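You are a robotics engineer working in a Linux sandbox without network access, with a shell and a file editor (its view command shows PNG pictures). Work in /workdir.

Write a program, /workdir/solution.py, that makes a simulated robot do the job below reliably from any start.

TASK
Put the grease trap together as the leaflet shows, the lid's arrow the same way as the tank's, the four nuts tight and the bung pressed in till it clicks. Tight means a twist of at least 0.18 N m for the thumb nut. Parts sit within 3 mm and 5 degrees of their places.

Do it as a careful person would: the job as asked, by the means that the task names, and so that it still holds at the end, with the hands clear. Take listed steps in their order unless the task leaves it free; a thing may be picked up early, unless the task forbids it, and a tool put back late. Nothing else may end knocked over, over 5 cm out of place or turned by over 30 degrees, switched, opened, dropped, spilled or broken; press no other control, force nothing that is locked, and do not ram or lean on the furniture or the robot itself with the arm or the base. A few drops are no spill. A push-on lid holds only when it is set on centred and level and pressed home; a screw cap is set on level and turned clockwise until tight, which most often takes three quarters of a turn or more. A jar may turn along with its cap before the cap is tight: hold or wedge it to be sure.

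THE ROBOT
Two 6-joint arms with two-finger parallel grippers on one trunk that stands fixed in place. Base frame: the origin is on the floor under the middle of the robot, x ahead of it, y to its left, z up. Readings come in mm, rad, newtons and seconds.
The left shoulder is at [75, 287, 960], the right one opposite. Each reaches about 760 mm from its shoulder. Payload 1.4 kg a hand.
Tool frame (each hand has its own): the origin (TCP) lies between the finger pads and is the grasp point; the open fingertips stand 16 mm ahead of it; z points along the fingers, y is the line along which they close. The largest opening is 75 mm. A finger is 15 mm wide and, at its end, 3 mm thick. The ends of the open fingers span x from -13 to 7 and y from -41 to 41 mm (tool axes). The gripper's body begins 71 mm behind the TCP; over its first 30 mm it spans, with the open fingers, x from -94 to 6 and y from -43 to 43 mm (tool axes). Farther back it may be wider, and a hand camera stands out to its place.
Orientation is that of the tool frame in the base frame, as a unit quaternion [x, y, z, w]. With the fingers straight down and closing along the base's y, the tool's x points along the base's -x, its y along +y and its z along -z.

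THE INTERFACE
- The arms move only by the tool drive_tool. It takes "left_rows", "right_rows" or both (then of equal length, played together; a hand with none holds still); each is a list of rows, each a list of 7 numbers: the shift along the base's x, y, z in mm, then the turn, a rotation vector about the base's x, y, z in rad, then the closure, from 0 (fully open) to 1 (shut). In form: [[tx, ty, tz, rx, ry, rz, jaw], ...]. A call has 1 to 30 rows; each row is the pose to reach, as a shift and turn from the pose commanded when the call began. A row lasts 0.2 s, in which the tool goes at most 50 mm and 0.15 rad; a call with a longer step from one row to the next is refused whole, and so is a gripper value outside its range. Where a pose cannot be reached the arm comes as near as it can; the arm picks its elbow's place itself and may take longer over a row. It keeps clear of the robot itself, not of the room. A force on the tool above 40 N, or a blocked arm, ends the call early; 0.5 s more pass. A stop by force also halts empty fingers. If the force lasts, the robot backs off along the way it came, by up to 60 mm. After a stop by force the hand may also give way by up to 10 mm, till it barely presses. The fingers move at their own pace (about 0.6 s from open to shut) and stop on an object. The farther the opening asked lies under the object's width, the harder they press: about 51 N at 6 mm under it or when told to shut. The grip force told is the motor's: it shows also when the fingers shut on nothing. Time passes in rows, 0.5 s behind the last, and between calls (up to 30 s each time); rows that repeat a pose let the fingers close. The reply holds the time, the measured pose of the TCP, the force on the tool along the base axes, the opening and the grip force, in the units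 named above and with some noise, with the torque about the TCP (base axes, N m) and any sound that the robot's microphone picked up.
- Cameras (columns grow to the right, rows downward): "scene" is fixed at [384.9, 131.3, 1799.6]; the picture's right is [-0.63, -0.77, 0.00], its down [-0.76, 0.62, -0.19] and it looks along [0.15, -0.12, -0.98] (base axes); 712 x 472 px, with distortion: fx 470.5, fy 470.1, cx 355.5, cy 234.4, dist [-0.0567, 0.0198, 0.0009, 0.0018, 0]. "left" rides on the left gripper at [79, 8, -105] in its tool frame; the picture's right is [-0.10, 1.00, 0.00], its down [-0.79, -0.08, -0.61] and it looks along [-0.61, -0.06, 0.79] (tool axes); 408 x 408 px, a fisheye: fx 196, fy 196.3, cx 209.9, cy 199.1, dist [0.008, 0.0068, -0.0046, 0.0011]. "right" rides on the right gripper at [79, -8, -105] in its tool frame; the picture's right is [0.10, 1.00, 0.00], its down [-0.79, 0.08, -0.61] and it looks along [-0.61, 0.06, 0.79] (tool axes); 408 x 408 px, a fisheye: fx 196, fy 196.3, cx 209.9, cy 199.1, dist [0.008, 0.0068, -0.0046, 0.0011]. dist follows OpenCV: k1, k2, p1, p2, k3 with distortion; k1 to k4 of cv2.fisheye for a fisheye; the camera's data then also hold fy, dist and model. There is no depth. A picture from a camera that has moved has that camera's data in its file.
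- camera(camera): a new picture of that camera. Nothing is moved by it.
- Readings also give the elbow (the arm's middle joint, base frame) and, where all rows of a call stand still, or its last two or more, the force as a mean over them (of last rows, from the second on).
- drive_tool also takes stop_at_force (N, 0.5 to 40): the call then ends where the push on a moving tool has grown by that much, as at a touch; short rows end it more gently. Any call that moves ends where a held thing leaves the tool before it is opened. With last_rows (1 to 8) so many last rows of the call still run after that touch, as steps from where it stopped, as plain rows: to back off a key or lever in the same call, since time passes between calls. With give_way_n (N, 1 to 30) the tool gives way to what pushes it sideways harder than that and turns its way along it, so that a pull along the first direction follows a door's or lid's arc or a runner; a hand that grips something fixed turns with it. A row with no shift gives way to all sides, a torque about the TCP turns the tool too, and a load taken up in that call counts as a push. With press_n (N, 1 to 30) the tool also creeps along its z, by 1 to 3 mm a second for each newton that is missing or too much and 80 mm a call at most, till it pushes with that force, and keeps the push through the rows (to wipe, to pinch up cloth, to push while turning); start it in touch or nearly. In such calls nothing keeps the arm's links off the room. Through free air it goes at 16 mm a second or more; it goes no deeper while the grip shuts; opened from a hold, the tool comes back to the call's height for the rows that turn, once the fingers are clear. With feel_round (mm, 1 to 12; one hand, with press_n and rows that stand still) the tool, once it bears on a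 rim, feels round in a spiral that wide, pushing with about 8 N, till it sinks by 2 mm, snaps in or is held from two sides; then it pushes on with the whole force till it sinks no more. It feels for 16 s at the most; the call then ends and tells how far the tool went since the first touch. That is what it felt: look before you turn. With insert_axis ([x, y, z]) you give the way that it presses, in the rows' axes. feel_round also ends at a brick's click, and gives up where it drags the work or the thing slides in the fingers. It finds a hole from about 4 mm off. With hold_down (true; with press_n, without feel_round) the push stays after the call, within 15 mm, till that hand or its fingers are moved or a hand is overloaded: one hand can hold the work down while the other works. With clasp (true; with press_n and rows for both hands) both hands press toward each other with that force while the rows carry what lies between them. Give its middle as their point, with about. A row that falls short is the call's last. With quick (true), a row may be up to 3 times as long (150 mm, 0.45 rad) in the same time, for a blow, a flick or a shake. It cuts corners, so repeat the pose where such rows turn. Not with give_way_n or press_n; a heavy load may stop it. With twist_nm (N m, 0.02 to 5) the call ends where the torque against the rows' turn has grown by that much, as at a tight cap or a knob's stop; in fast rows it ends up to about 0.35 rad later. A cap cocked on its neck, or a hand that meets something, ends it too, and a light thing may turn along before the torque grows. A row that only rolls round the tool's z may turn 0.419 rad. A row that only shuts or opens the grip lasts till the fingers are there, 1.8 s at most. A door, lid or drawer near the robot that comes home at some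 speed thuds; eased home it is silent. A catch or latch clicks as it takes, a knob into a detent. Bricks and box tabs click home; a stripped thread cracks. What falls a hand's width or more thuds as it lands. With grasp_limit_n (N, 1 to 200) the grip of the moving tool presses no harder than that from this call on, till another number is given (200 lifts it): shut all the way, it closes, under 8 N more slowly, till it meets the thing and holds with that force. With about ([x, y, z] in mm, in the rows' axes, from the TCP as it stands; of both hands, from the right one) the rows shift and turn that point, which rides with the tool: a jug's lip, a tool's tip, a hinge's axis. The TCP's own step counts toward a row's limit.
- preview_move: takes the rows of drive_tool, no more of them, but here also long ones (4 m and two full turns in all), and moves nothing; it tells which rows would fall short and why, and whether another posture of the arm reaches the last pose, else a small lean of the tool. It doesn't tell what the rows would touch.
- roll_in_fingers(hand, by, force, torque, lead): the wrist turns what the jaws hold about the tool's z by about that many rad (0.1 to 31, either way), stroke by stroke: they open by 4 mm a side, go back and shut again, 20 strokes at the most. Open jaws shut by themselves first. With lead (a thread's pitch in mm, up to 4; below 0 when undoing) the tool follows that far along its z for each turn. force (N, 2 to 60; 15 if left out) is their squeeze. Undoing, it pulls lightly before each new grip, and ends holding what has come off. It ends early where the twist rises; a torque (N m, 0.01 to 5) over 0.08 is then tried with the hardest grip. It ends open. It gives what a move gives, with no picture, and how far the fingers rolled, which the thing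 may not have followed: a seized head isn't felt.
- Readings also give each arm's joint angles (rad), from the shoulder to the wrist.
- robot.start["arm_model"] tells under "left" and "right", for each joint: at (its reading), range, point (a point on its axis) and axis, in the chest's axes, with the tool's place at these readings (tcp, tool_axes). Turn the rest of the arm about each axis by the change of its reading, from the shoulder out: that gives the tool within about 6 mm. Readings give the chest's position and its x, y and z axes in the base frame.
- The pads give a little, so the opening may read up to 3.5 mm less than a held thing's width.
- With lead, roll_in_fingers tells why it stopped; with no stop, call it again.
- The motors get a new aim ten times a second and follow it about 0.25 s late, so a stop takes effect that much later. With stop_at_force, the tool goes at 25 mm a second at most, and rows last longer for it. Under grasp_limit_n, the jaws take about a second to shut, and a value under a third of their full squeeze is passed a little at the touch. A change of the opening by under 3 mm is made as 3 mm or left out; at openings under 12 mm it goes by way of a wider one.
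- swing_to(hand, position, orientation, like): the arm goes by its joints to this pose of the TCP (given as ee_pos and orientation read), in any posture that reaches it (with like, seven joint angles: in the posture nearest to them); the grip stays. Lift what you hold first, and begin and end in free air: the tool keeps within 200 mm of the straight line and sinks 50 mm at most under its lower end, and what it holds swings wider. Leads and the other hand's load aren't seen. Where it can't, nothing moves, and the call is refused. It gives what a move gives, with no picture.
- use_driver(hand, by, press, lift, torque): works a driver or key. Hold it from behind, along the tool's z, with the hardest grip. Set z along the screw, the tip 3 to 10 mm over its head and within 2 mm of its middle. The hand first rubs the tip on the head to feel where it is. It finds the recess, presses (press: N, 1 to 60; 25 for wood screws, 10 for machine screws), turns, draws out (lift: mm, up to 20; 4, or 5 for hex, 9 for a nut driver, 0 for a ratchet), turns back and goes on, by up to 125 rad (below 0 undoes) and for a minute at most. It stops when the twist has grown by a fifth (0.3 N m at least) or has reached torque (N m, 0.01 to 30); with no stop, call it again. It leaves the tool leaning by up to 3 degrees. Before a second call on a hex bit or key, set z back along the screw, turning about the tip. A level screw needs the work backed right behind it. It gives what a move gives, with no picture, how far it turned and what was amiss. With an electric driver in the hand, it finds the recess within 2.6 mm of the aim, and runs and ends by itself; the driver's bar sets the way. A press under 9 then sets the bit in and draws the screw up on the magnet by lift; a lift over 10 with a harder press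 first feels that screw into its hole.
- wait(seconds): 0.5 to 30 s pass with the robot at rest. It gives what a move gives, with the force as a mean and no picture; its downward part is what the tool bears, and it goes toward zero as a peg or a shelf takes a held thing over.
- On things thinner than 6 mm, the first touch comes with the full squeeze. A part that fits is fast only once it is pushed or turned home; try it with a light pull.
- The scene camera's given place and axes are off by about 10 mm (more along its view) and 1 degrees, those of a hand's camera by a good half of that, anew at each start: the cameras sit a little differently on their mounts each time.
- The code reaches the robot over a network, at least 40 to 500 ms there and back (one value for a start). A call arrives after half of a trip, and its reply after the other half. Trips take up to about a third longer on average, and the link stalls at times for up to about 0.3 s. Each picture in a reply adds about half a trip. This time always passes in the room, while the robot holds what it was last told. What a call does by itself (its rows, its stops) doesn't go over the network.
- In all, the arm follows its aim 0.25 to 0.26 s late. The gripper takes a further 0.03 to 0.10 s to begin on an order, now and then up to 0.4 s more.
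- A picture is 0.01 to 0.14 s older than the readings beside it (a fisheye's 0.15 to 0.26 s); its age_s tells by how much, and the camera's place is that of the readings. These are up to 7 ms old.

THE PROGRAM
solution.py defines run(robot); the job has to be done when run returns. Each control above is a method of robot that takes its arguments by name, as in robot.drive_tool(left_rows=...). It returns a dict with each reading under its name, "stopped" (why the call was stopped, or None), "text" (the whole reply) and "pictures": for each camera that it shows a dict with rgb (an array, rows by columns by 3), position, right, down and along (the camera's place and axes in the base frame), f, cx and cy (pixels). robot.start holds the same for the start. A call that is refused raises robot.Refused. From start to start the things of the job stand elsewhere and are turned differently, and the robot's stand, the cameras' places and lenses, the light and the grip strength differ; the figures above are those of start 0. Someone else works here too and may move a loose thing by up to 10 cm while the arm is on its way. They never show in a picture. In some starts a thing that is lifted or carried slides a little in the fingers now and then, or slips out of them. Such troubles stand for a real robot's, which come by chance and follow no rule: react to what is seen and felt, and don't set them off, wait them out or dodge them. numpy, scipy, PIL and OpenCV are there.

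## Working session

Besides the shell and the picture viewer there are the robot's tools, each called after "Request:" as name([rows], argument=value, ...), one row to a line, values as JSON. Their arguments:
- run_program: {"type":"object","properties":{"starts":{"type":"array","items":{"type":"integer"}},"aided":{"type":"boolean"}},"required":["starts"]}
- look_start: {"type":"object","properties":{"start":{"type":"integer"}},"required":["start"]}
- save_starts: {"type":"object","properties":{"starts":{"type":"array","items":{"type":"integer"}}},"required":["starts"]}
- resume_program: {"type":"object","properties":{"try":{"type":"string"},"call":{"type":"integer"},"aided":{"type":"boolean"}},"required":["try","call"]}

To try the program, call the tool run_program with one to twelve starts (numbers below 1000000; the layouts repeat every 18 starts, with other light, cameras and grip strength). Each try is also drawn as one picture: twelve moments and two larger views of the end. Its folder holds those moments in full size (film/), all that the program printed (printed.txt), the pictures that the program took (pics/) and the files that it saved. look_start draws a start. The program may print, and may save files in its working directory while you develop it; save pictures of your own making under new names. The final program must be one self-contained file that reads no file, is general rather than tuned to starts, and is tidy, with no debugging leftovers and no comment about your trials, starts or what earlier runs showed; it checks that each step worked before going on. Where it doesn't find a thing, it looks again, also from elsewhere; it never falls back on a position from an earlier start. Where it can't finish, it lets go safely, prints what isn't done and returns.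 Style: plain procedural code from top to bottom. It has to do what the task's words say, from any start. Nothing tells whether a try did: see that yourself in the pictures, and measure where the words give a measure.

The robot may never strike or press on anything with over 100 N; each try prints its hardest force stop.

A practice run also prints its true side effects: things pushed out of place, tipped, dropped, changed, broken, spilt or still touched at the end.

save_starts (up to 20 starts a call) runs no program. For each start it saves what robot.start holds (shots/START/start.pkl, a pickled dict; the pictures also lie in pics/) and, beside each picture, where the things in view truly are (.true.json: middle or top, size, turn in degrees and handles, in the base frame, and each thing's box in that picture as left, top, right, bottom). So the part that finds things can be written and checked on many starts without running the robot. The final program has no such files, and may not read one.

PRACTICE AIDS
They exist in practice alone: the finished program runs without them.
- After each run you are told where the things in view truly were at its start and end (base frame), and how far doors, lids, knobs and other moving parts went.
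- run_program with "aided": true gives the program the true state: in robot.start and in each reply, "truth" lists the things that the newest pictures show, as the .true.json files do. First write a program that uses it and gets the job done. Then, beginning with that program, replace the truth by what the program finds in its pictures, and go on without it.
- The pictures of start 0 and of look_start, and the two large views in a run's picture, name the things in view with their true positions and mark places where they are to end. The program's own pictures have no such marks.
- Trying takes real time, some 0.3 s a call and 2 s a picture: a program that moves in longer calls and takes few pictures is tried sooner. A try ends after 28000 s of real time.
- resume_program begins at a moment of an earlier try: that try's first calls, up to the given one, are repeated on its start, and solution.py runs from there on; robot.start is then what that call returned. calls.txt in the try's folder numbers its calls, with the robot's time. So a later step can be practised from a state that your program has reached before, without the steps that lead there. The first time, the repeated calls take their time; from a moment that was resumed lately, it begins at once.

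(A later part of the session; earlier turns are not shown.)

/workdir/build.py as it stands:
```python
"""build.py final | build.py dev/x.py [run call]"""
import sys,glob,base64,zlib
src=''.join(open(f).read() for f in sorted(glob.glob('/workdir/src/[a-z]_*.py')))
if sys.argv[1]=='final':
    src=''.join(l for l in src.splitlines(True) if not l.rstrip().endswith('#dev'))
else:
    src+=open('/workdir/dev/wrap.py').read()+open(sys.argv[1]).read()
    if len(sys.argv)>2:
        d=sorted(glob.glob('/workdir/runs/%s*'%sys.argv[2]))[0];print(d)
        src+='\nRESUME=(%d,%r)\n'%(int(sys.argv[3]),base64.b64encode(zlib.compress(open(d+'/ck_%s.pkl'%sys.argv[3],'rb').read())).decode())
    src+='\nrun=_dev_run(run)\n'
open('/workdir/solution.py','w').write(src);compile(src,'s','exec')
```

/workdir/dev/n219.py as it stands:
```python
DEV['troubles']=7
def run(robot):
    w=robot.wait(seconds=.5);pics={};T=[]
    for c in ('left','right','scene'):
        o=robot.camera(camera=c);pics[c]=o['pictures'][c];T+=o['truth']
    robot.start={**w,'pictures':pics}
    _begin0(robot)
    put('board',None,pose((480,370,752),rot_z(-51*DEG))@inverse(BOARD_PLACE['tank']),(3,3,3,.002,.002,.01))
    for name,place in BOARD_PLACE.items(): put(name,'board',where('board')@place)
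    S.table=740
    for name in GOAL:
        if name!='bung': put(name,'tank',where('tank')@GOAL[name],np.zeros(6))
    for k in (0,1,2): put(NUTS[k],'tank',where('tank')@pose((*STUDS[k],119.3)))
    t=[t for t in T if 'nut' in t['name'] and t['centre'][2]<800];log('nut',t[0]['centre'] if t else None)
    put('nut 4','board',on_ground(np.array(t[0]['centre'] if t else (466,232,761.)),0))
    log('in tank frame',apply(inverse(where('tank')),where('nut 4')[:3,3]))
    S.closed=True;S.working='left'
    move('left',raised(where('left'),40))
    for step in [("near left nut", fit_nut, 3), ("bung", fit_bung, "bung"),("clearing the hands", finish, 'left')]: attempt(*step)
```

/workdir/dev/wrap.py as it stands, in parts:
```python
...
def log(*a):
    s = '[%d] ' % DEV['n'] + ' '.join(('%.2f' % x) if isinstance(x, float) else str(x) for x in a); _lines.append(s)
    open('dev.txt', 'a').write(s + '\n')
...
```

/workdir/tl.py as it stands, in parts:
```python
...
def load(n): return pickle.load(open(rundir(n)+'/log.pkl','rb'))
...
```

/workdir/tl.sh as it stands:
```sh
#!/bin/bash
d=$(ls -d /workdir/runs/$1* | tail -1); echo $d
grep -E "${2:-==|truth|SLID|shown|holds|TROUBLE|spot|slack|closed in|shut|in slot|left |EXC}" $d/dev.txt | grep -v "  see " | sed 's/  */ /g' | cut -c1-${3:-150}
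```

```bash
cd /workdir && cat src/f_motion.py
```

```text
# ---------------------------------------------------------------- room for the hand

def solid_table(name):
    solids = SHAPES[name]["solids"]
    corners = SHAPES[name]["edges"][:, :3]
    return (np.vstack(solids), np.cumsum([0] + [len(s) for s in solids[:-1]]),
            corners.min(0) - (40, 40, 60), corners.max(0) + 60)


SOLID_TABLES = {name: solid_table(name) for name in SHAPES}
TABLE_BELOW_BOARD = 12


def obstacles(*skip):
    """The things that stand about, each with the pose that takes the base frame into its own."""
    return {name: inverse(where(name)) for name in S.parent if name not in skip and S.parent[name] not in HANDS}


def distance(points, scene):
    """How near the points come to the things of a scene or to the table; 40 stands for far."""
    nearest = min(40, points[:, 2].min() - S.table)
    for name, to_own in scene.items():
        planes, first, low, high = SOLID_TABLES[name]
        own = apply(to_own, points)
        own = own[((own > low) & (own < high)).all(1)]
        if len(own):
            depth = np.maximum.reduceat(own @ planes[:, :3].T + planes[:, 3], first, axis=1)
            nearest = min(nearest, depth.min())
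    return nearest


def fingers_at(opening):
    one = FINGER_POINTS + (0, opening / 2, 0)
    return np.vstack([one, one * (1, -1, 1)])


def hand_points(hand):
    """Points on the hand and on what it holds, in the tool's frame."""
    name = held_by(hand)
    load = [apply(local_pose(name), SHAPES[name]["edges"][::3, :3])] if name else []
    return np.vstack([fingers_at(S.opening[hand]), BODY_POINTS, *load])


def reach_margin(hand, tool):
    """Positive if the arm reaches the pose with room to spare; roughly in mm."""
    q, stretch = true_joints(hand, tool)
    q = q - S.x[SLOTS[hand, "offset"]]
    wrist = apply(tool, (-44, 0, -166.3)) - shoulder(hand)
    return min(505 - stretch, stretch - 130, 200 * (np.minimum(q - JOINT_LOW, JOINT_HIGH - q).min() - .07),
               np.hypot(wrist[0], wrist[1]) - 130)


def leaned_into_reach(hand, tool):
    """The pose itself, or else the pose leaned about the TCP as little as the arm needs."""
    across = np.cross(unit((tool[:3, 3] - shoulder(hand)) * (1, 1, 0)), UP)
    for degrees in sorted(np.arange(-60, 61, 1.5), key=abs):
        leaned = pose(tool[:3, 3], nudge(np.r_[0, 0, 0, across * degrees * DEG])[:3, :3] @ tool[:3, :3])
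        if reach_margin(hand, leaned) >= -4:
            return leaned
    raise Trouble(f"the {hand} arm does not reach {tool[:3, 3].round()}")


def raised(tool, height):
    return pose(height * UP) @ tool


# ---------------------------------------------------------------- moving

def wanted_joints(hand, tool):
    """The readings that the joints will have when the tool truly is at the pose."""
    q = true_joints(hand, tool)[0]
    return q - joint_error(hand, q - S.x[SLOTS[hand, "offset"]], S.x, 0)


def closure(opening):
    return float(np.clip(1 - opening / FULL_OPENING, 0, 1))


def drive(hand, commands, jaws=None, **options):
    """Sends one row for each commanded set of joint angles, and more where the steps are too long."""
    jaws = [S.jaw[hand]] * len(commands) if jaws is None else jaws
    steps, last, pace = [], arm_joints(hand, S.aim[hand])[0], 3 if options.get("quick") else 1
    for q, jaw in zip(commands, jaws):
        q = np.clip(q, JOINT_LOW + (.01, .01, .3, .01, .01, .01), JOINT_HIGH - .01)
        gap = between(arm_chain(hand, last)[0], arm_chain(hand, q)[0])
        size = max(np.linalg.norm(gap[:3]) / 44, np.linalg.norm(gap[3:]) / .135, abs(q - last).max() / .25)
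        count = int(size / pace) + 1
        steps += [(arm_chain(hand, last + (q - last) * k / count)[0], jaw) for k in range(1, count + 1)]
        last = q
    while steps:
        start, rows = S.aim[hand], []
        while steps and len(rows) < 30 and np.linalg.norm(between(start, steps[0][0])[3:]) < 2.8:
            aim, jaw = steps.pop(0)
            shift, turn = aim[:3, 3] - start[:3, 3], turn_vector(aim[:3, :3] @ start[:3, :3].T)
            rows.append([float(v) for v in (*shift, *turn, jaw)])
        try:
            reply = S.robot.drive_tool(**{hand + "_rows": rows}, **options)
        except S.robot.Refused as refusal:
            raise Trouble(f"a move was refused: {refusal}")
        S.aim[hand], S.jaw[hand] = aim, jaw
        take_reply(reply)
        if reply["stopped"] or "out of reach" in reply["text"]:
            S.aim[hand], S.adrift[hand] = arm_chain(hand, S.q[hand])[0], True
        if reply["stopped"]:
            raise Trouble(f"the {hand} arm was stopped: {reply['stopped']}")


def anchor(hand):
    """Rows count from the pose last commanded, which a stop leaves in doubt; this commands it outright."""
    position, turn = S.aim[hand][:3, 3], Rotation.from_matrix(S.aim[hand][:3, :3])
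    try:
        take_reply(S.robot.swing_to(hand=hand, position=position.tolist(), orientation=turn.as_quat().tolist(),
                                    like=S.reply[hand + "_joint angles"]))
    except S.robot.Refused:
        return
    S.adrift[hand] = False


def lead(hand, q):
    """How far the command must lie beyond the joints q to bear the load."""
    return -load_torque(hand, q) / STIFFNESS


def line(start, end, step):
    """Poses from start (left out) to end, with steps of at most `step` mm at the fingers or the wrist."""
    shift, turn = end[:3, 3] - start[:3, 3], turn_vector(end[:3, :3] @ start[:3, :3].T)
    count = int(max(np.linalg.norm(shift), 300 * np.linalg.norm(turn)) / step) + 1
    return [pose(start[:3, 3] + shift * f, nudge(np.r_[0, 0, 0, turn * f])[:3, :3] @ start[:3, :3])
            for f in np.arange(1, count + 1) / count]


def commands_along(hand, poses, start=None):
    """Joint commands that lead each joint by its friction in the way that it is going."""
    q = S.q[hand] if start is None else start
    drag = np.clip(trailing(hand) / FRICTION, -1, 1) * (start is None)
    commands = []
    for tool in poses:
        q, before = wanted_joints(hand, tool), q
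        drag = np.clip(drag + (q - before) / .003, -1, 1)
        commands.append(q + lead(hand, q) + (.9 * FRICTION - S.x[SLOTS[hand, "backlash"]]) * drag)
    return commands


def move(hand, tool, step=20, opening=None):
    """Goes straight to a pose, easing in at the end."""
    if opening is not None:
        S.jaw[hand] = closure(opening)
    poses = line(where(hand), tool, step)
    if len(poses) > 1:
        poses[-1:] = line(poses[-2], tool, step * .55)
    drive(hand, commands_along(hand, poses))


def miss(hand, tool, point=(0, 0, 0)):
    """How far a point of the tool is from where the pose would have it: level, in height, in angle."""
    now = where(hand)
    gap = apply(tool, point) - apply(now, point)
    return np.hypot(gap[0], gap[1]), abs(gap[2]), np.linalg.norm(between(now, tool)[3:])


def correction(J, gap):
    """The error to be expected, and the joints' turns, if a gap is closed with the joints whose columns J holds."""
    thrift = np.diag(1 / np.array([.02, .012, .012, .03, .03, .03]) ** 2)
    need = np.linalg.solve(J.T @ J + thrift, J.T @ gap)
    return np.sum((J @ need - gap) ** 2) + np.sum((J * JERK) ** 2) + need @ thrift @ need, need


def settle(hand, tool, level=1., height=2., angle=.02, point=(0, 0, 0), tries=4):
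    """Corrects the joints, against their friction, till a point of the tool is near enough to its aim."""
    for _ in range(tries):
        if (np.array(miss(hand, tool, point)) <= (level, height, angle)).all():
            return True
        q, now = S.q[hand], where(hand)
        trust = 1 / np.array([level, level, height, angle, angle, angle])
        gap = np.r_[apply(tool, point) - apply(now, point), turn_vector(tool[:3, :3] @ now[:3, :3].T)] * trust
        J = arm_jacobian(hand, q, apply(now, point)) * trust[:, None]
        need = min((correction(J * used, gap) for used in JOINT_SETS), key=lambda option: option[0])[1]
        way = np.sign(need)
        lag, slack = trailing(hand), S.x[SLOTS[hand, "backlash"]] * (np.tanh(S.lag[hand] / .003) - way)
        drag = np.where(abs(need) > .001, way * np.clip(way * lag, .8 * FRICTION, 2.5 * FRICTION) + slack, .8 * lag)
        drive(hand, [q + need + lead(hand, q) + drag])
    return bool((np.array(miss(hand, tool, point)) <= (level, height, angle)).all())


def arc(hand, start, end, step):
    """Poses from start to end that swing round the arm's base."""
    centre = shoulder(hand) * (1, 1, 0)
    a, b = (heading(M[:3, 3] - centre) for M in (start, end))
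    flat = [pose(R=rot_z(-angle)) @ pose(-centre) @ M for angle, M in ((a, start), (b, end))]
    rolls = [SIDE[hand] * arm_joints(hand, M)[0][5] for M in (start, end)]
    flat = [M @ pose(R=rot_z(roll)) for M, roll in zip(flat, rolls)]
    span = max(np.linalg.norm(end[:3, 3] - start[:3, 3]), 300 * np.linalg.norm(between(start, end)[3:]),
               300 * abs(rolls[1] - rolls[0]))
    count, turn = int(span / step) + 1, between(*flat)[3:]
    return [pose(centre, rot_z(a + f * (b - a)))
            @ pose(flat[0][:3, 3] * (1 - f) + flat[1][:3, 3] * f, flat[0][:3, :3])
            @ nudge(np.r_[0, 0, 0, turn * f]) @ pose(R=rot_z(-rolls[0] * (1 - f) - rolls[1] * f))
            for f in np.arange(1, count + 1) / count]


def way_through(poses, step):
    return [M for a, b in zip(poses, poses[1:]) if np.linalg.norm(between(a, b)) > 1 for M in line(a, b, step)]


def out_from_under(hand, tool, points):
    """The pose shifted outward as far as it takes for the hand's points to rise past the robot's trunk."""
    away = unit((tool[:3, 3] - shoulder(hand)) * (1, 1, 0))
    column = np.vstack([apply(raised(tool, height), points) for height in range(0, 121, 40)])
    shift = next((s for s in range(0, 100, 5) if distance(column + s * away, {"trunk": np.eye(4)}) > 8), 0)
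    return pose(shift * away) @ tool


def travel(hand, tool, opening=None, step=30):
    """Goes to a pose by the lowest way, up, across and down, that leaves room around hand and load."""
    start, scene, points = where(hand), obstacles(), hand_points(hand)
    if opening is not None:
        points = np.vstack([points, fingers_at(opening)])
    first, last = (out_from_under(hand, M, points) for M in (start, tool))
    for rise in range(0, 261, 20):
        top = min(start[2, 3], tool[2, 3]) + rise
        a, b = (raised(M, max(top - M[2, 3], 0)) for M in (first, last))
        across = [leaned_into_reach(hand, M) for M in arc(hand, a, b, step)]
        room = [distance(apply(M, points), scene) for M in across]
        ends = [distance(apply(M, points), scene) - 3 for M in (first, last)]
        gone = [np.array([size_of(between(end, M), 150) for M in across]) for end in (a, b)]
        if (room >= np.minimum(28, np.minimum(ends[0] + .4 * gone[0], ends[1] + .4 * gone[1]))).all():
            break
    else:
        raise Trouble(f"no free way for the {hand} hand")
    up, down = way_through([start, first, a], step * .7), way_through([b, last, tool], step * .7)
    poses = [leaned_into_reach(hand, M) for M in up] + across + [leaned_into_reach(hand, M) for M in down]
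    if len(poses) > 1:
        poses[-1:] = line(poses[-2], poses[-1], step * .4)
    jaws = [S.jaw[hand] if opening is None or k < len(up) else closure(opening) for k in range(len(poses))]
    drive(hand, commands_along(hand, poses), jaws)
    if S.adrift.get(hand):
        anchor(hand)


def set_jaws(hand, opening, force=None):
    """Opens or shuts the fingers where the hand stands."""
    options = {} if force is None else {"grasp_limit_n": force}
    drive(hand, [arm_joints(hand, S.aim[hand])[0]] * 2, [closure(opening)] * 2, **options)
```

```bash
cd /workdir && ls runs/085_start219 runs/085_start219/film; ls runs/085_start219/pics | head -100 | tr '\n' ' '; ls runs/*.png 2>/dev/null | tail -3
```

```text
runs/085_start219:
calls.txt
ck_122.pkl
ck_148.pkl
ck_152.pkl
ck_178.pkl
ck_205.pkl
ck_229.pkl
ck_233.pkl
ck_259.pkl
ck_28.pkl
ck_48.pkl
ck_63.pkl
ck_67.pkl
ck_95.pkl
dev.txt
film
film.png
log.pkl
pics
printed.txt
solution.py

runs/085_start219/film:
00_0s.png
01_45s.png
02_97s.png
03_142s.png
04_212s.png
05_334s.png
06_463s.png
07_711s.png
08_831s.png
09_973s.png
10_1165s.png
11_1295s.png
707_left.json 707_left.png 708_right.json 708_right.png 709_scene.json 709_scene.png 712_left.json 712_left.png 714_left.json 714_left.png 717_right.json 717_right.png 719_right.json 719_right.png 721_right.json 721_right.png 723_right.json 723_right.png 725_right.json 725_right.png 727_right.json 727_right.png 730_right.json 730_right.png 733_right.json 733_right.png 740_left.json 740_left.png 742_left.json 742_left.png 747_left.json 747_left.png 754_left.json 754_left.png 758_left.json 758_left.png 760_left.json 760_left.png 766_left.json 766_left.png 769_left.json 769_left.png 773_left.json 773_left.png 775_left.json 775_left.png 776_left.json 776_left.png 778_left.json 778_left.png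 783_left.json 783_left.png 789_left.json 789_left.png 794_left.json 794_left.png 800_left.json 800_left.png 802_left.json 802_left.png 805_left.json 805_left.png 806_left.json 806_left.png 808_left.json 808_left.png 813_left.json 813_left.png 818_left.json 818_left.png 823_left.json 823_left.png 829_left.json 829_left.png 832_left.json 832_left.png 839_left.json 839_left.png 841_left.json 841_left.png 847_left.json 847_left.png 852_left.json 852_left.png 856_left.json 856_left.png 860_left.json 860_left.png 862_left.json 862_left.png 863_left.json 863_left.png 865_left.json 865_left.png 870_left.json 870_left.png 875_left.json 875_left.png 880_left.json 880_left.png 
```

View /workdir/runs/085_start219/film.png

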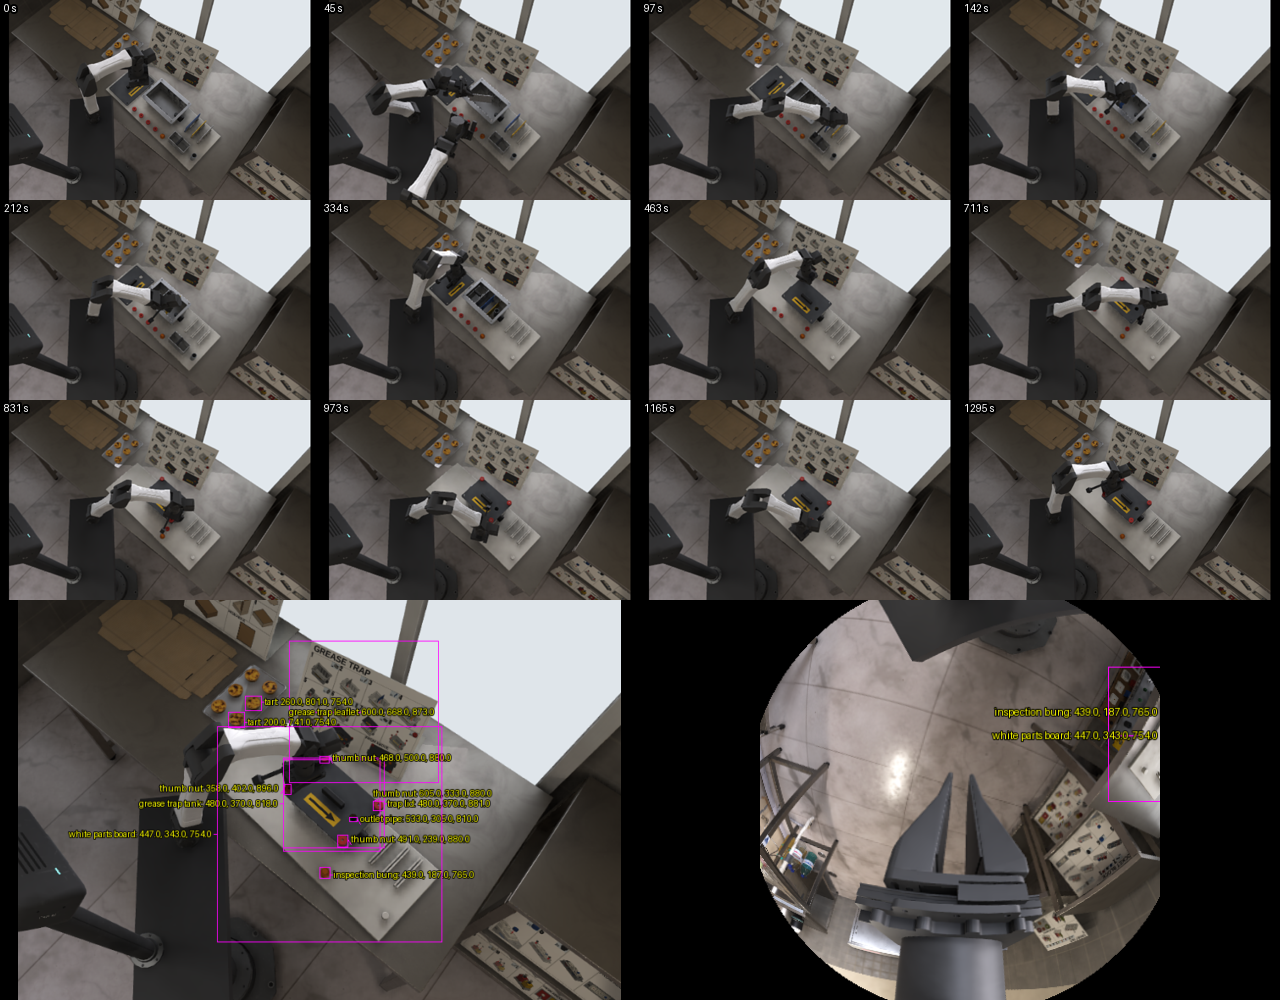

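View /workdir/runs/085_start219/pics/794_left.png

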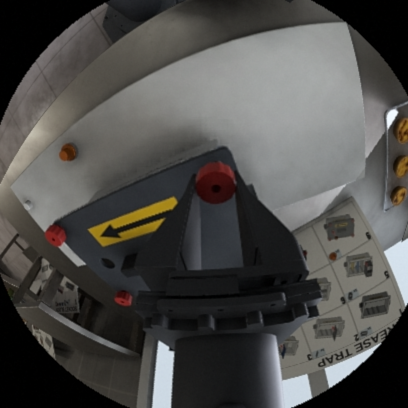

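```bash
cd /workdir && cat > s76.py <<'E'
import pickle,sys,numpy as np
L=pickle.load(open('runs/085_start219/log.pkl','rb'))
print(type(L),len(L))
for i,e in enumerate(L[66:96],66):
    if isinstance(e,dict): print(i,list(e)[:10]);break
    print(i,[type(x) for x in e]);break
E
python3 s76.py; grep -n "JOINT_LOW\b.*=\|JOINT_HIGH\b.*=" src/*.py | head; sed -n 1,60p show.py
```

```text
<class 'dict'> 2
src/d_things.py:87:JOINT_LOW = np.array([-2.583, -1.535, .035, -1.535, .035, -2.059])
src/d_things.py:88:JOINT_HIGH = np.array([3.019, 2.059, 3.054, 1.535, 3.106, 2.059])
"""show.py run n1 n2 ... [crop=x,y,w,h] [s=2] [raw=1]"""
from lib import *
import sys
L=logof(sys.argv[1]);ns=[int(a) for a in sys.argv[2:] if '=' not in a];o=dict(a.split('=') for a in sys.argv[2:] if '=' in a)
crop=eval(o['crop']) if 'crop' in o else None;s=int(o.get('s',1 if crop is None else 3));ims=[];lab=[]
for p in L['pics']:
    if p['n'] in ns or not ns:
        pic=restore(p);ims.append(draw(pic,[] if 'raw' in o else [(f['uv'],f['matches']) for f in p['fits'] if 'uv' in f],s,crop=crop));lab.append(p['n'])
sheet(ims,int(o.get('cols',min(len(ims),max(1,1700//ims[0].shape[1])))),labels=lab)Traceback (most recent call last):
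  File "/workdir/s76.py", line 4, in <module>
    for i,e in enumerate(L[66:96],66):
                         ~^^^^^^^
KeyError: slice(66, 96, None)
```

```bash
cd /workdir && cat > s76.py <<'E'
import pickle,sys,numpy as np
L=pickle.load(open('runs/085_start219/log.pkl','rb'))
print({k:(type(v),len(v)) for k,v in L.items()})
for k,v in L.items():
    print(k,{a:type(b) for a,b in v[0].items()} if isinstance(v[0],dict) else v[0])
E
python3 s76.py
```

```text
{'pics': (<class 'list'>, 72), 'calls': (<class 'list'>, 187)}
pics {'n': <class 'int'>, 'cam': <class 'str'>, 'pic': <class 'dict'>, 'png': <class 'numpy.ndarray'>, 'state': <class 'dict'>, 'truth': <class 'list'>, 'fits': <class 'list'>, 'note': <class 'NoneType'>}
calls {'n': <class 'int'>, 'name': <class 'str'>, 'k': <class 'dict'>, 'out': <class 'dict'>, 'note': <class 'NoneType'>}
```

```bash
cd /workdir && cat > s76.py <<'E'
import pickle,sys,numpy as np
np.set_printoptions(precision=3,suppress=True,linewidth=200)
L=pickle.load(open('runs/085_start219/log.pkl','rb'))
for c in L['calls']:
    if 66<=c['n']<=96:
        o=c['out']
        rows=c['k'].get('left_rows')
        print(c['n'],c['name'],o.get('left_ee_pos'),o.get('left_joint angles'),o.get('left_contact_force'),o.get('stopped'),None if rows is None else (len(rows),np.array(rows[-1])))
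        t=o.get('text','')
        if c['n'] in (69,71,74): print(t[:900])
E
python3 s76.py
```

```text
66 drive_tool [415.5, 200.6, 821.4] [0.305, 0.688, 0.0, 1.546, 0.93, 1.587, -0.215] [-2.4, 0.7, -1.1] None (3, array([ 4.23 , -2.661, 18.679,  0.007, -0.005, -0.005,  1.   ]))
68 drive_tool [358.6, 402.3, 928.5] [-0.339, 0.384, 0.0, 1.576, 1.218, 1.58, 0.099] [1.8, 0.7, 1.5] None (18, array([-60.632, 203.194,  95.204,  -0.013,   0.042,   0.97 ,   1.   ]))
71 drive_tool [359.2, 402.9, 914.1] [-0.34, 0.384, 0.0, 1.632, 1.148, 1.58, 0.096] [1.9, -0.2, 0.6] None (4, array([  0.037,   2.334, -15.868,   0.002,  -0.011,  -0.017,   1.   ]))
time_s: 1101.0
left_ee_pos: [359.2, 402.9, 914.1]
left_orientation: [-0.216, 0.976, 0.003, -0.012]
left_contact_force: [1.9, -0.2, 0.6]
left_wrist_torque: [0.05, 0.05, 0.0]
left_opening: 26.8
left_finger_force: 58.9
left_joint angles: [-0.34, 0.384, 0.0, 1.632, 1.148, 1.58, 0.096]
left_elbow: [172.1, 340.0, 1205.0]
right_ee_pos: [274.5, -412.6, 1012.5]
right_orientation: [0.291, 0.957, 0.005, -0.018]
right_contact_force: [0.9, -1.2, 0.0]
right_wrist_torque: [0.01, -0.03, 0.02]
right_opening: 12.0
right_finger_force: 0.0
right_joint angles: [-0.501, 0.091, 0.0, 1.607, 1.478, 1.569, 0.089]
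right_elbow: [99.0, -321.1, 1223.0]
left joints allow a turn about the tool's z of: [2.269, -1.92]
chest position: [0.0, -0.2, 959.9]
chest axes: [[1.0, 0.0, 0.0], [0.0, 1.0, 0.0], [0.0, 0.0, 1.0]]
73 drive_tool [357.0, 403.2, 909.6] [-0.34, 0.4, 0.0, 1.632, 1.154, 1.581, 0.091] [-4.0, -2.8, -0.7] None (1, array([-0.864,  0.767, -3.284, -0.002,  0.018, -0.005,  1.   ]))
74 drive_tool [357.1, 402.9, 908.4] [-0.34, 0.405, 0.0, 1.632, 1.154, 1.581, 0.091] [-3.0, -0.9, 0.1] None (1, array([-0.203,  0.285,  0.44 ,  0.002,  0.006, -0.001,  1.   ]))
time_s: 1103.0
left_ee_pos: [357.1, 402.9, 908.4]
left_orientation: [-0.214, 0.977, 0.002, -0.025]
left_contact_force: [-3.0, -0.9, 0.1]
left_wrist_torque: [0.01, 0.0, 0.0]
left_opening: 26.8
left_finger_force: 58.2
left_joint angles: [-0.34, 0.405, 0.0, 1.632, 1.154, 1.581, 0.091]
left_elbow: [177.0, 341.1, 1203.0]
right_ee_pos: [274.4, -412.6, 1012.5]
right_orientation: [0.291, 0.957, 0.005, -0.018]
right_contact_force: [0.8, 0.3, -0.1]
right_wrist_torque: [0.0, -0.05, 0.06]
right_opening: 12.0
right_finger_force: 0.0
right_joint angles: [-0.501, 0.091, 0.0, 1.607, 1.478, 1.569, 0.089]
right_elbow: [99.0, -321.1, 1223.0]
left joints allow a turn about the tool's z of: [2.269, -1.92]
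chest position: [0.0, -0.2, 959.9]
chest axes: [[1.0, 0.0, 0.0], [0.0, 1.0, 0.0], [0.0, 0.0, 1.0]]
75 drive_tool [358.0, 403.7, 909.4] [-0.34, 0.408, 0.0, 1.623, 1.159, 1.585, 0.089] [-5.3, -1.6, -2.3] None (1, array([ 1.197,  1.265,  1.609,  0.006, -0.005, -0.   ,  1.   ]))
76 drive_tool [358.6, 403.9, 910.6] [-0.34, 0.408, 0.0, 1.618, 1.164, 1.585, 0.087] [-2.4, -0.1, -1.3] None (1, array([ 0.315, -0.153,  1.786,  0.004,  0.001,  0.002,  1.   ]))
78 drive_tool [357.6, 404.6, 907.4] [-0.34, 0.419, 0.0, 1.616, 1.166, 1.588, 0.089] [-5.3, -2.8, -1.8] None (1, array([-0.796, -0.045, -3.752, -0.003,  0.018,  0.003,  1.   ]))
79 drive_tool [358.7, 404.3, 909.0] [-0.342, 0.426, 0.0, 1.602, 1.176, 1.585, 0.087] [0.9, -0.1, -0.2] None (1, array([ 0.406, -0.126,  1.854, -0.011, -0.006, -0.   ,  1.   ]))
80 drive_tool [358.0, 404.0, 906.5] [-0.34, 0.435, 0.0, 1.602, 1.178, 1.585, 0.089] [-3.0, -1.9, -0.2] None (1, array([-0.296, -0.961, -3.504, -0.002,  0.018, -0.001,  1.   ]))
81 drive_tool [357.9, 404.3, 907.0] [-0.34, 0.435, 0.0, 1.6, 1.182, 1.587, 0.087] [-3.2, -1.4, -1.6] None (1, array([ 0.266,  0.536,  1.931,  0.004, -0.   ,  0.003,  1.   ]))
83 drive_tool [357.6, 404.5, 907.6] [-0.342, 0.435, 0.0, 1.599, 1.183, 1.587, 0.087] [-2.6, -0.8, -1.7] None (1, array([0.168, 0.484, 1.65 , 0.004, 0.   , 0.002, 1.   ]))
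84 drive_tool [358.2, 404.2, 908.4] [-0.339, 0.435, 0.0, 1.593, 1.187, 1.592, 0.094] [-5.5, -0.3, -0.4] None (1, array([0.093, 0.39 , 1.431, 0.003, 0.   , 0.001, 1.   ]))
85 drive_tool [358.1, 405.1, 908.6] [-0.342, 0.442, 0.0, 1.585, 1.196, 1.588, 0.089] [-4.4, -2.7, -0.9] None (1, array([-0.251, -0.477, -1.971, -0.017,  0.005, -0.005,  1.   ]))
86 drive_tool [357.9, 404.8, 908.2] [-0.344, 0.449, 0.0, 1.58, 1.203, 1.583, 0.087] [-2.7, -2.2, -0.6] None (1, array([ 0.075, -0.575, -0.786, -0.01 ,  0.004, -0.005,  1.   ]))
88 drive_tool [358.4, 405.0, 909.5] [-0.344, 0.45, 0.0, 1.571, 1.21, 1.583, 0.087] [-2.3, -1.7, -0.9] None (1, array([ 0.515, -0.371,  1.813,  0.006,  0.001,  0.   ,  1.   ]))
89 drive_tool [358.3, 405.3, 907.9] [-0.344, 0.464, 0.0, 1.562, 1.218, 1.585, 0.089] [-4.0, -1.9, -0.6] None (1, array([-0.452,  0.327, -1.778,  0.001,  0.012,  0.003,  1.   ]))
90 drive_tool [358.6, 405.7, 908.4] [-0.344, 0.463, 0.0, 1.56, 1.218, 1.585, 0.082] [-3.2, -0.9, -0.6] None (1, array([ 0.229,  0.632,  1.745,  0.003,  0.001, -0.004,  1.   ]))
91 drive_tool [357.5, 404.5, 909.4] [-0.344, 0.461, 0.0, 1.559, 1.227, 1.587, 0.098] [2.7, 1.4, -1.2] None (1, array([-1.094, -1.061,  6.098,  0.009, -0.01 ,  0.025,  1.   ]))
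92 drive_tool [358.2, 402.7, 906.4] [-0.34, 0.401, 0.0, 1.641, 1.138, 1.578, 0.087] [1.9, 1.2, -0.1] None (20, array([-1.722, -5.713, -7.59 , -0.002, -0.059, -0.019,  1.   ]))
94 drive_tool [361.7, 402.6, 906.1] [-0.337, 0.403, 0.0, 1.639, 1.127, 1.58, 0.093] [3.2, 0.0, -0.1] None (20, array([ 1.422,  4.34 ,  1.254,  0.017, -0.005, -0.005,  1.   ]))
96 drive_tool [367.3, 397.7, 934.1] [-0.312, 0.4, 0.0, 1.532, 1.239, 1.59, 0.105] [-1.2, 0.7, -2.3] None (4, array([11.248, -6.367, 32.942,  0.018, -0.014, -0.014,  1.   ]))
```

```bash
cd /workdir && grep -n "^FRICTION\|^STIFFNESS\|^JERK" src/*.py; ./tl.sh 080_start231 "on stud|closing in" 200 | head -12; grep -n "adrift" src/*.py; sed -i "s/    S.closed=True;S.working='left'/    S.closed=True;S.working='left';S.adrift['left']=S.adrift['right']=True/" dev/n219.py; python3 build.py dev/n219.py; tail -3 dev/n219.py | cut -c1-200
```

```text
src/d_things.py:89:STIFFNESS = np.array([80, 80, 80, 10, 10, 10.])  # N m per rad
src/d_things.py:90:FRICTION = np.array([5, 15, 14, 9, 8, 8.]) / 1000  # how far a joint trails its command
src/d_things.py:91:JERK = np.array([1.2, 2.5, 3.5, 4, 2.5, 2]) / 1000  # by how much a joint misses a small step
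/workdir/runs/080_start231
[12] closing in [-0.1 0.5 -0.9 -0.1 -0. 0. ] F [ 0.2 -0.3 0.7] T [2. 1. 4.] open 26.30 grip 0.00 lag [-3.4 18.3 5.3 -7.1 -8.2 -9.1]
[53] closing in [-1.2 -1.4 -1.7 0.2 0. 0.1] F [-5.9 1.2 0.4] T [1. 1. 1.] open 26.30 grip 0.00 lag [ -4.9 10.1 -0.7 -12.3 -5.2 -6. ]
[58] closing in [ 0.4 1.6 -0.3 -0.6 0.1 0.3] F [-7.3 1. 0.2] T [-3. 0. -1.] open 26.30 grip 0.00 lag [ -3. 7.6 -0.4 -14.4 0.5 -8.8]
[63] closing in [ 1.4 -1.3 1.1 0.1 0.6 0. ] F [-3.3 0.8 -0.3] T [-3. 1. -1.] open 26.30 grip 0.00 lag [ 4.3 8.6 1.7 -9.3 10.9 4.2]
[101] closing in [-4.3 -1.8 -3.3 0.6 -0.8 -0.4] F [-4.5 0.5 1.3] T [4. 0. 4.] open 26.30 grip 0.00 lag [ -4.1 26.3 -24.2 8.2 -11.4 -6.4]
[106] closing in [2.3 1.3 0.9 0. 0.4 0.3] F [ 7.2 -2.6 -1. ] T [ 2. 1. -4.] open 26.30 grip 0.10 lag [ -2. -9.8 -11.1 14. -3.5 4.8]
[111] closing in [ 1.7 1.1 0.3 -0.1 0.5 0. ] F [-5.9 2.3 1. ] T [ 3. -3. 2.] open 26.30 grip 0.10 lag [-0.8 11.5 -2.6 1.9 -5.5 -3.6]
[151] closing in [ 3.8 -4.7 3. 0.4 0.4 -0. ] F [-0.3 0.6 0.7] T [ 6. 0. -2.] open 72.20 grip 0.00 lag [-0.1 15.6 -8.3 -0.3 -1.7 1.3]
[156] closing in [-0.4 -0.5 -0.8 -0.3 -1. 0.1] F [ 3.7 -1.6 -0.2] T [2. 8. 3.] open 72.20 grip 0.10 lag [-3.9 -7.6 -4.9 -9.5 6.1 -3.7]
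[161] closing in [ 1.3 -1. -0.1 -0.4 -0.6 0.2] F [-3.6 1.5 0.5] T [-5. -2. -3.] open 72.20 grip 0.10 lag [ -3.2 9.9 -3.7 3.1 4.7 -10.6]
[198] closing in [ 2.5 -2. 3.1 0.3 0.2 0. ] F [0.6 0.4 1. ] T [-2. 5. 0.] open 24.10 grip 0.00 lag [-2.1 13.2 -2.7 0.8 0.1 7. ]
src/f_motion.py:104:            S.aim[hand], S.adrift[hand] = arm_chain(hand, S.q[hand])[0], True
src/f_motion.py:117:    S.adrift[hand] = False
src/f_motion.py:237:    if S.adrift.get(hand):
src/g_survey.py:6:    S.q, S.lag, S.opening, S.aim, S.read, S.mount, S.parent, S.adrift = ({} for _ in range(8))
    S.closed=True;S.working='left';S.adrift['left']=S.adrift['right']=True
    move('left',raised(where('left'),40))
    for step in [("near left nut", fit_nut, 3), ("bung", fit_bung, "bung"),("clearing the hands", finish, 'left')]: attempt(*step)
```

Request:
resume_program(try="079_start219", call=650, aided=true)

```text
start 219: the program ran to its end; ended at 1312 s after 200 calls; force stops 0; side effects: none; picture: runs/086_start219/film.png
truly, at the start (base frame, mm): grease trap tank middle [480.0, 370.0, 818.0], turned -51.0 degrees; perforated screen middle [682.0, 161.0, 797.0], turned -51.0 degrees; arched baffle middle [619.0, 238.0, 798.0], turned -51.0 degrees; low weir middle [651.0, 200.0, 788.0], turned -51.0 degrees; crumb strainer middle [526.0, 129.0, 798.0], turned 39.0 degrees; outlet pipe middle [596.0, 44.0, 792.0], turned -51.0 degrees; trap lid middle [281.0, 545.0, 768.0], turned 39.0 degrees; thumb nut middle [287.0, 373.0, 761.0], turned -51.0 degrees; thumb nut middle [325.0, 327.0, 761.0], turned -51.0 degrees; thumb nut middle [363.0, 280.0, 761.0], turned -51.0 degrees; thumb nut middle [401.0, 234.0, 761.0], turned -51.0 degrees; inspection bung middle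 [439.0, 188.0, 765.0], turned -51.0 degrees; white parts board middle [447.0, 343.0, 754.0], turned -51.0 degrees; tart middle [200.0, 741.0, 754.0], turned -168.0 degrees; grease trap leaflet middle [600.0, 668.0, 873.0], turned -37.0 degrees; tart middle [260.0, 801.0, 754.0], turned -54.0 degrees
truly, at the end (base frame, mm): grease trap tank middle [480.0, 370.0, 818.0], turned -51.0 degrees; trap lid middle [480.0, 370.0, 881.0], turned -51.0 degrees; thumb nut middle [491.0, 239.0, 880.0], turned -123.0 degrees; thumb nut middle [605.0, 333.0, 880.0], turned -38.0 degrees; thumb nut middle [468.0, 500.0, 880.0], turned -20.0 degrees; thumb nut middle [354.0, 406.0, 880.0], turned -57.0 degrees; inspection bung middle [531.0, 308.0, 877.0], turned -20.0 degrees; white parts board middle [447.0, 343.0, 754.0], turned -51.0 degrees; grease trap leaflet middle [600.0, 668.0, 873.0], turned -37.0 degrees
near left nut: the nut 4 stood too near the tank
near left nut: the nut 4 stood too near the tank
nut 4: tightened with 0.57 N m
```

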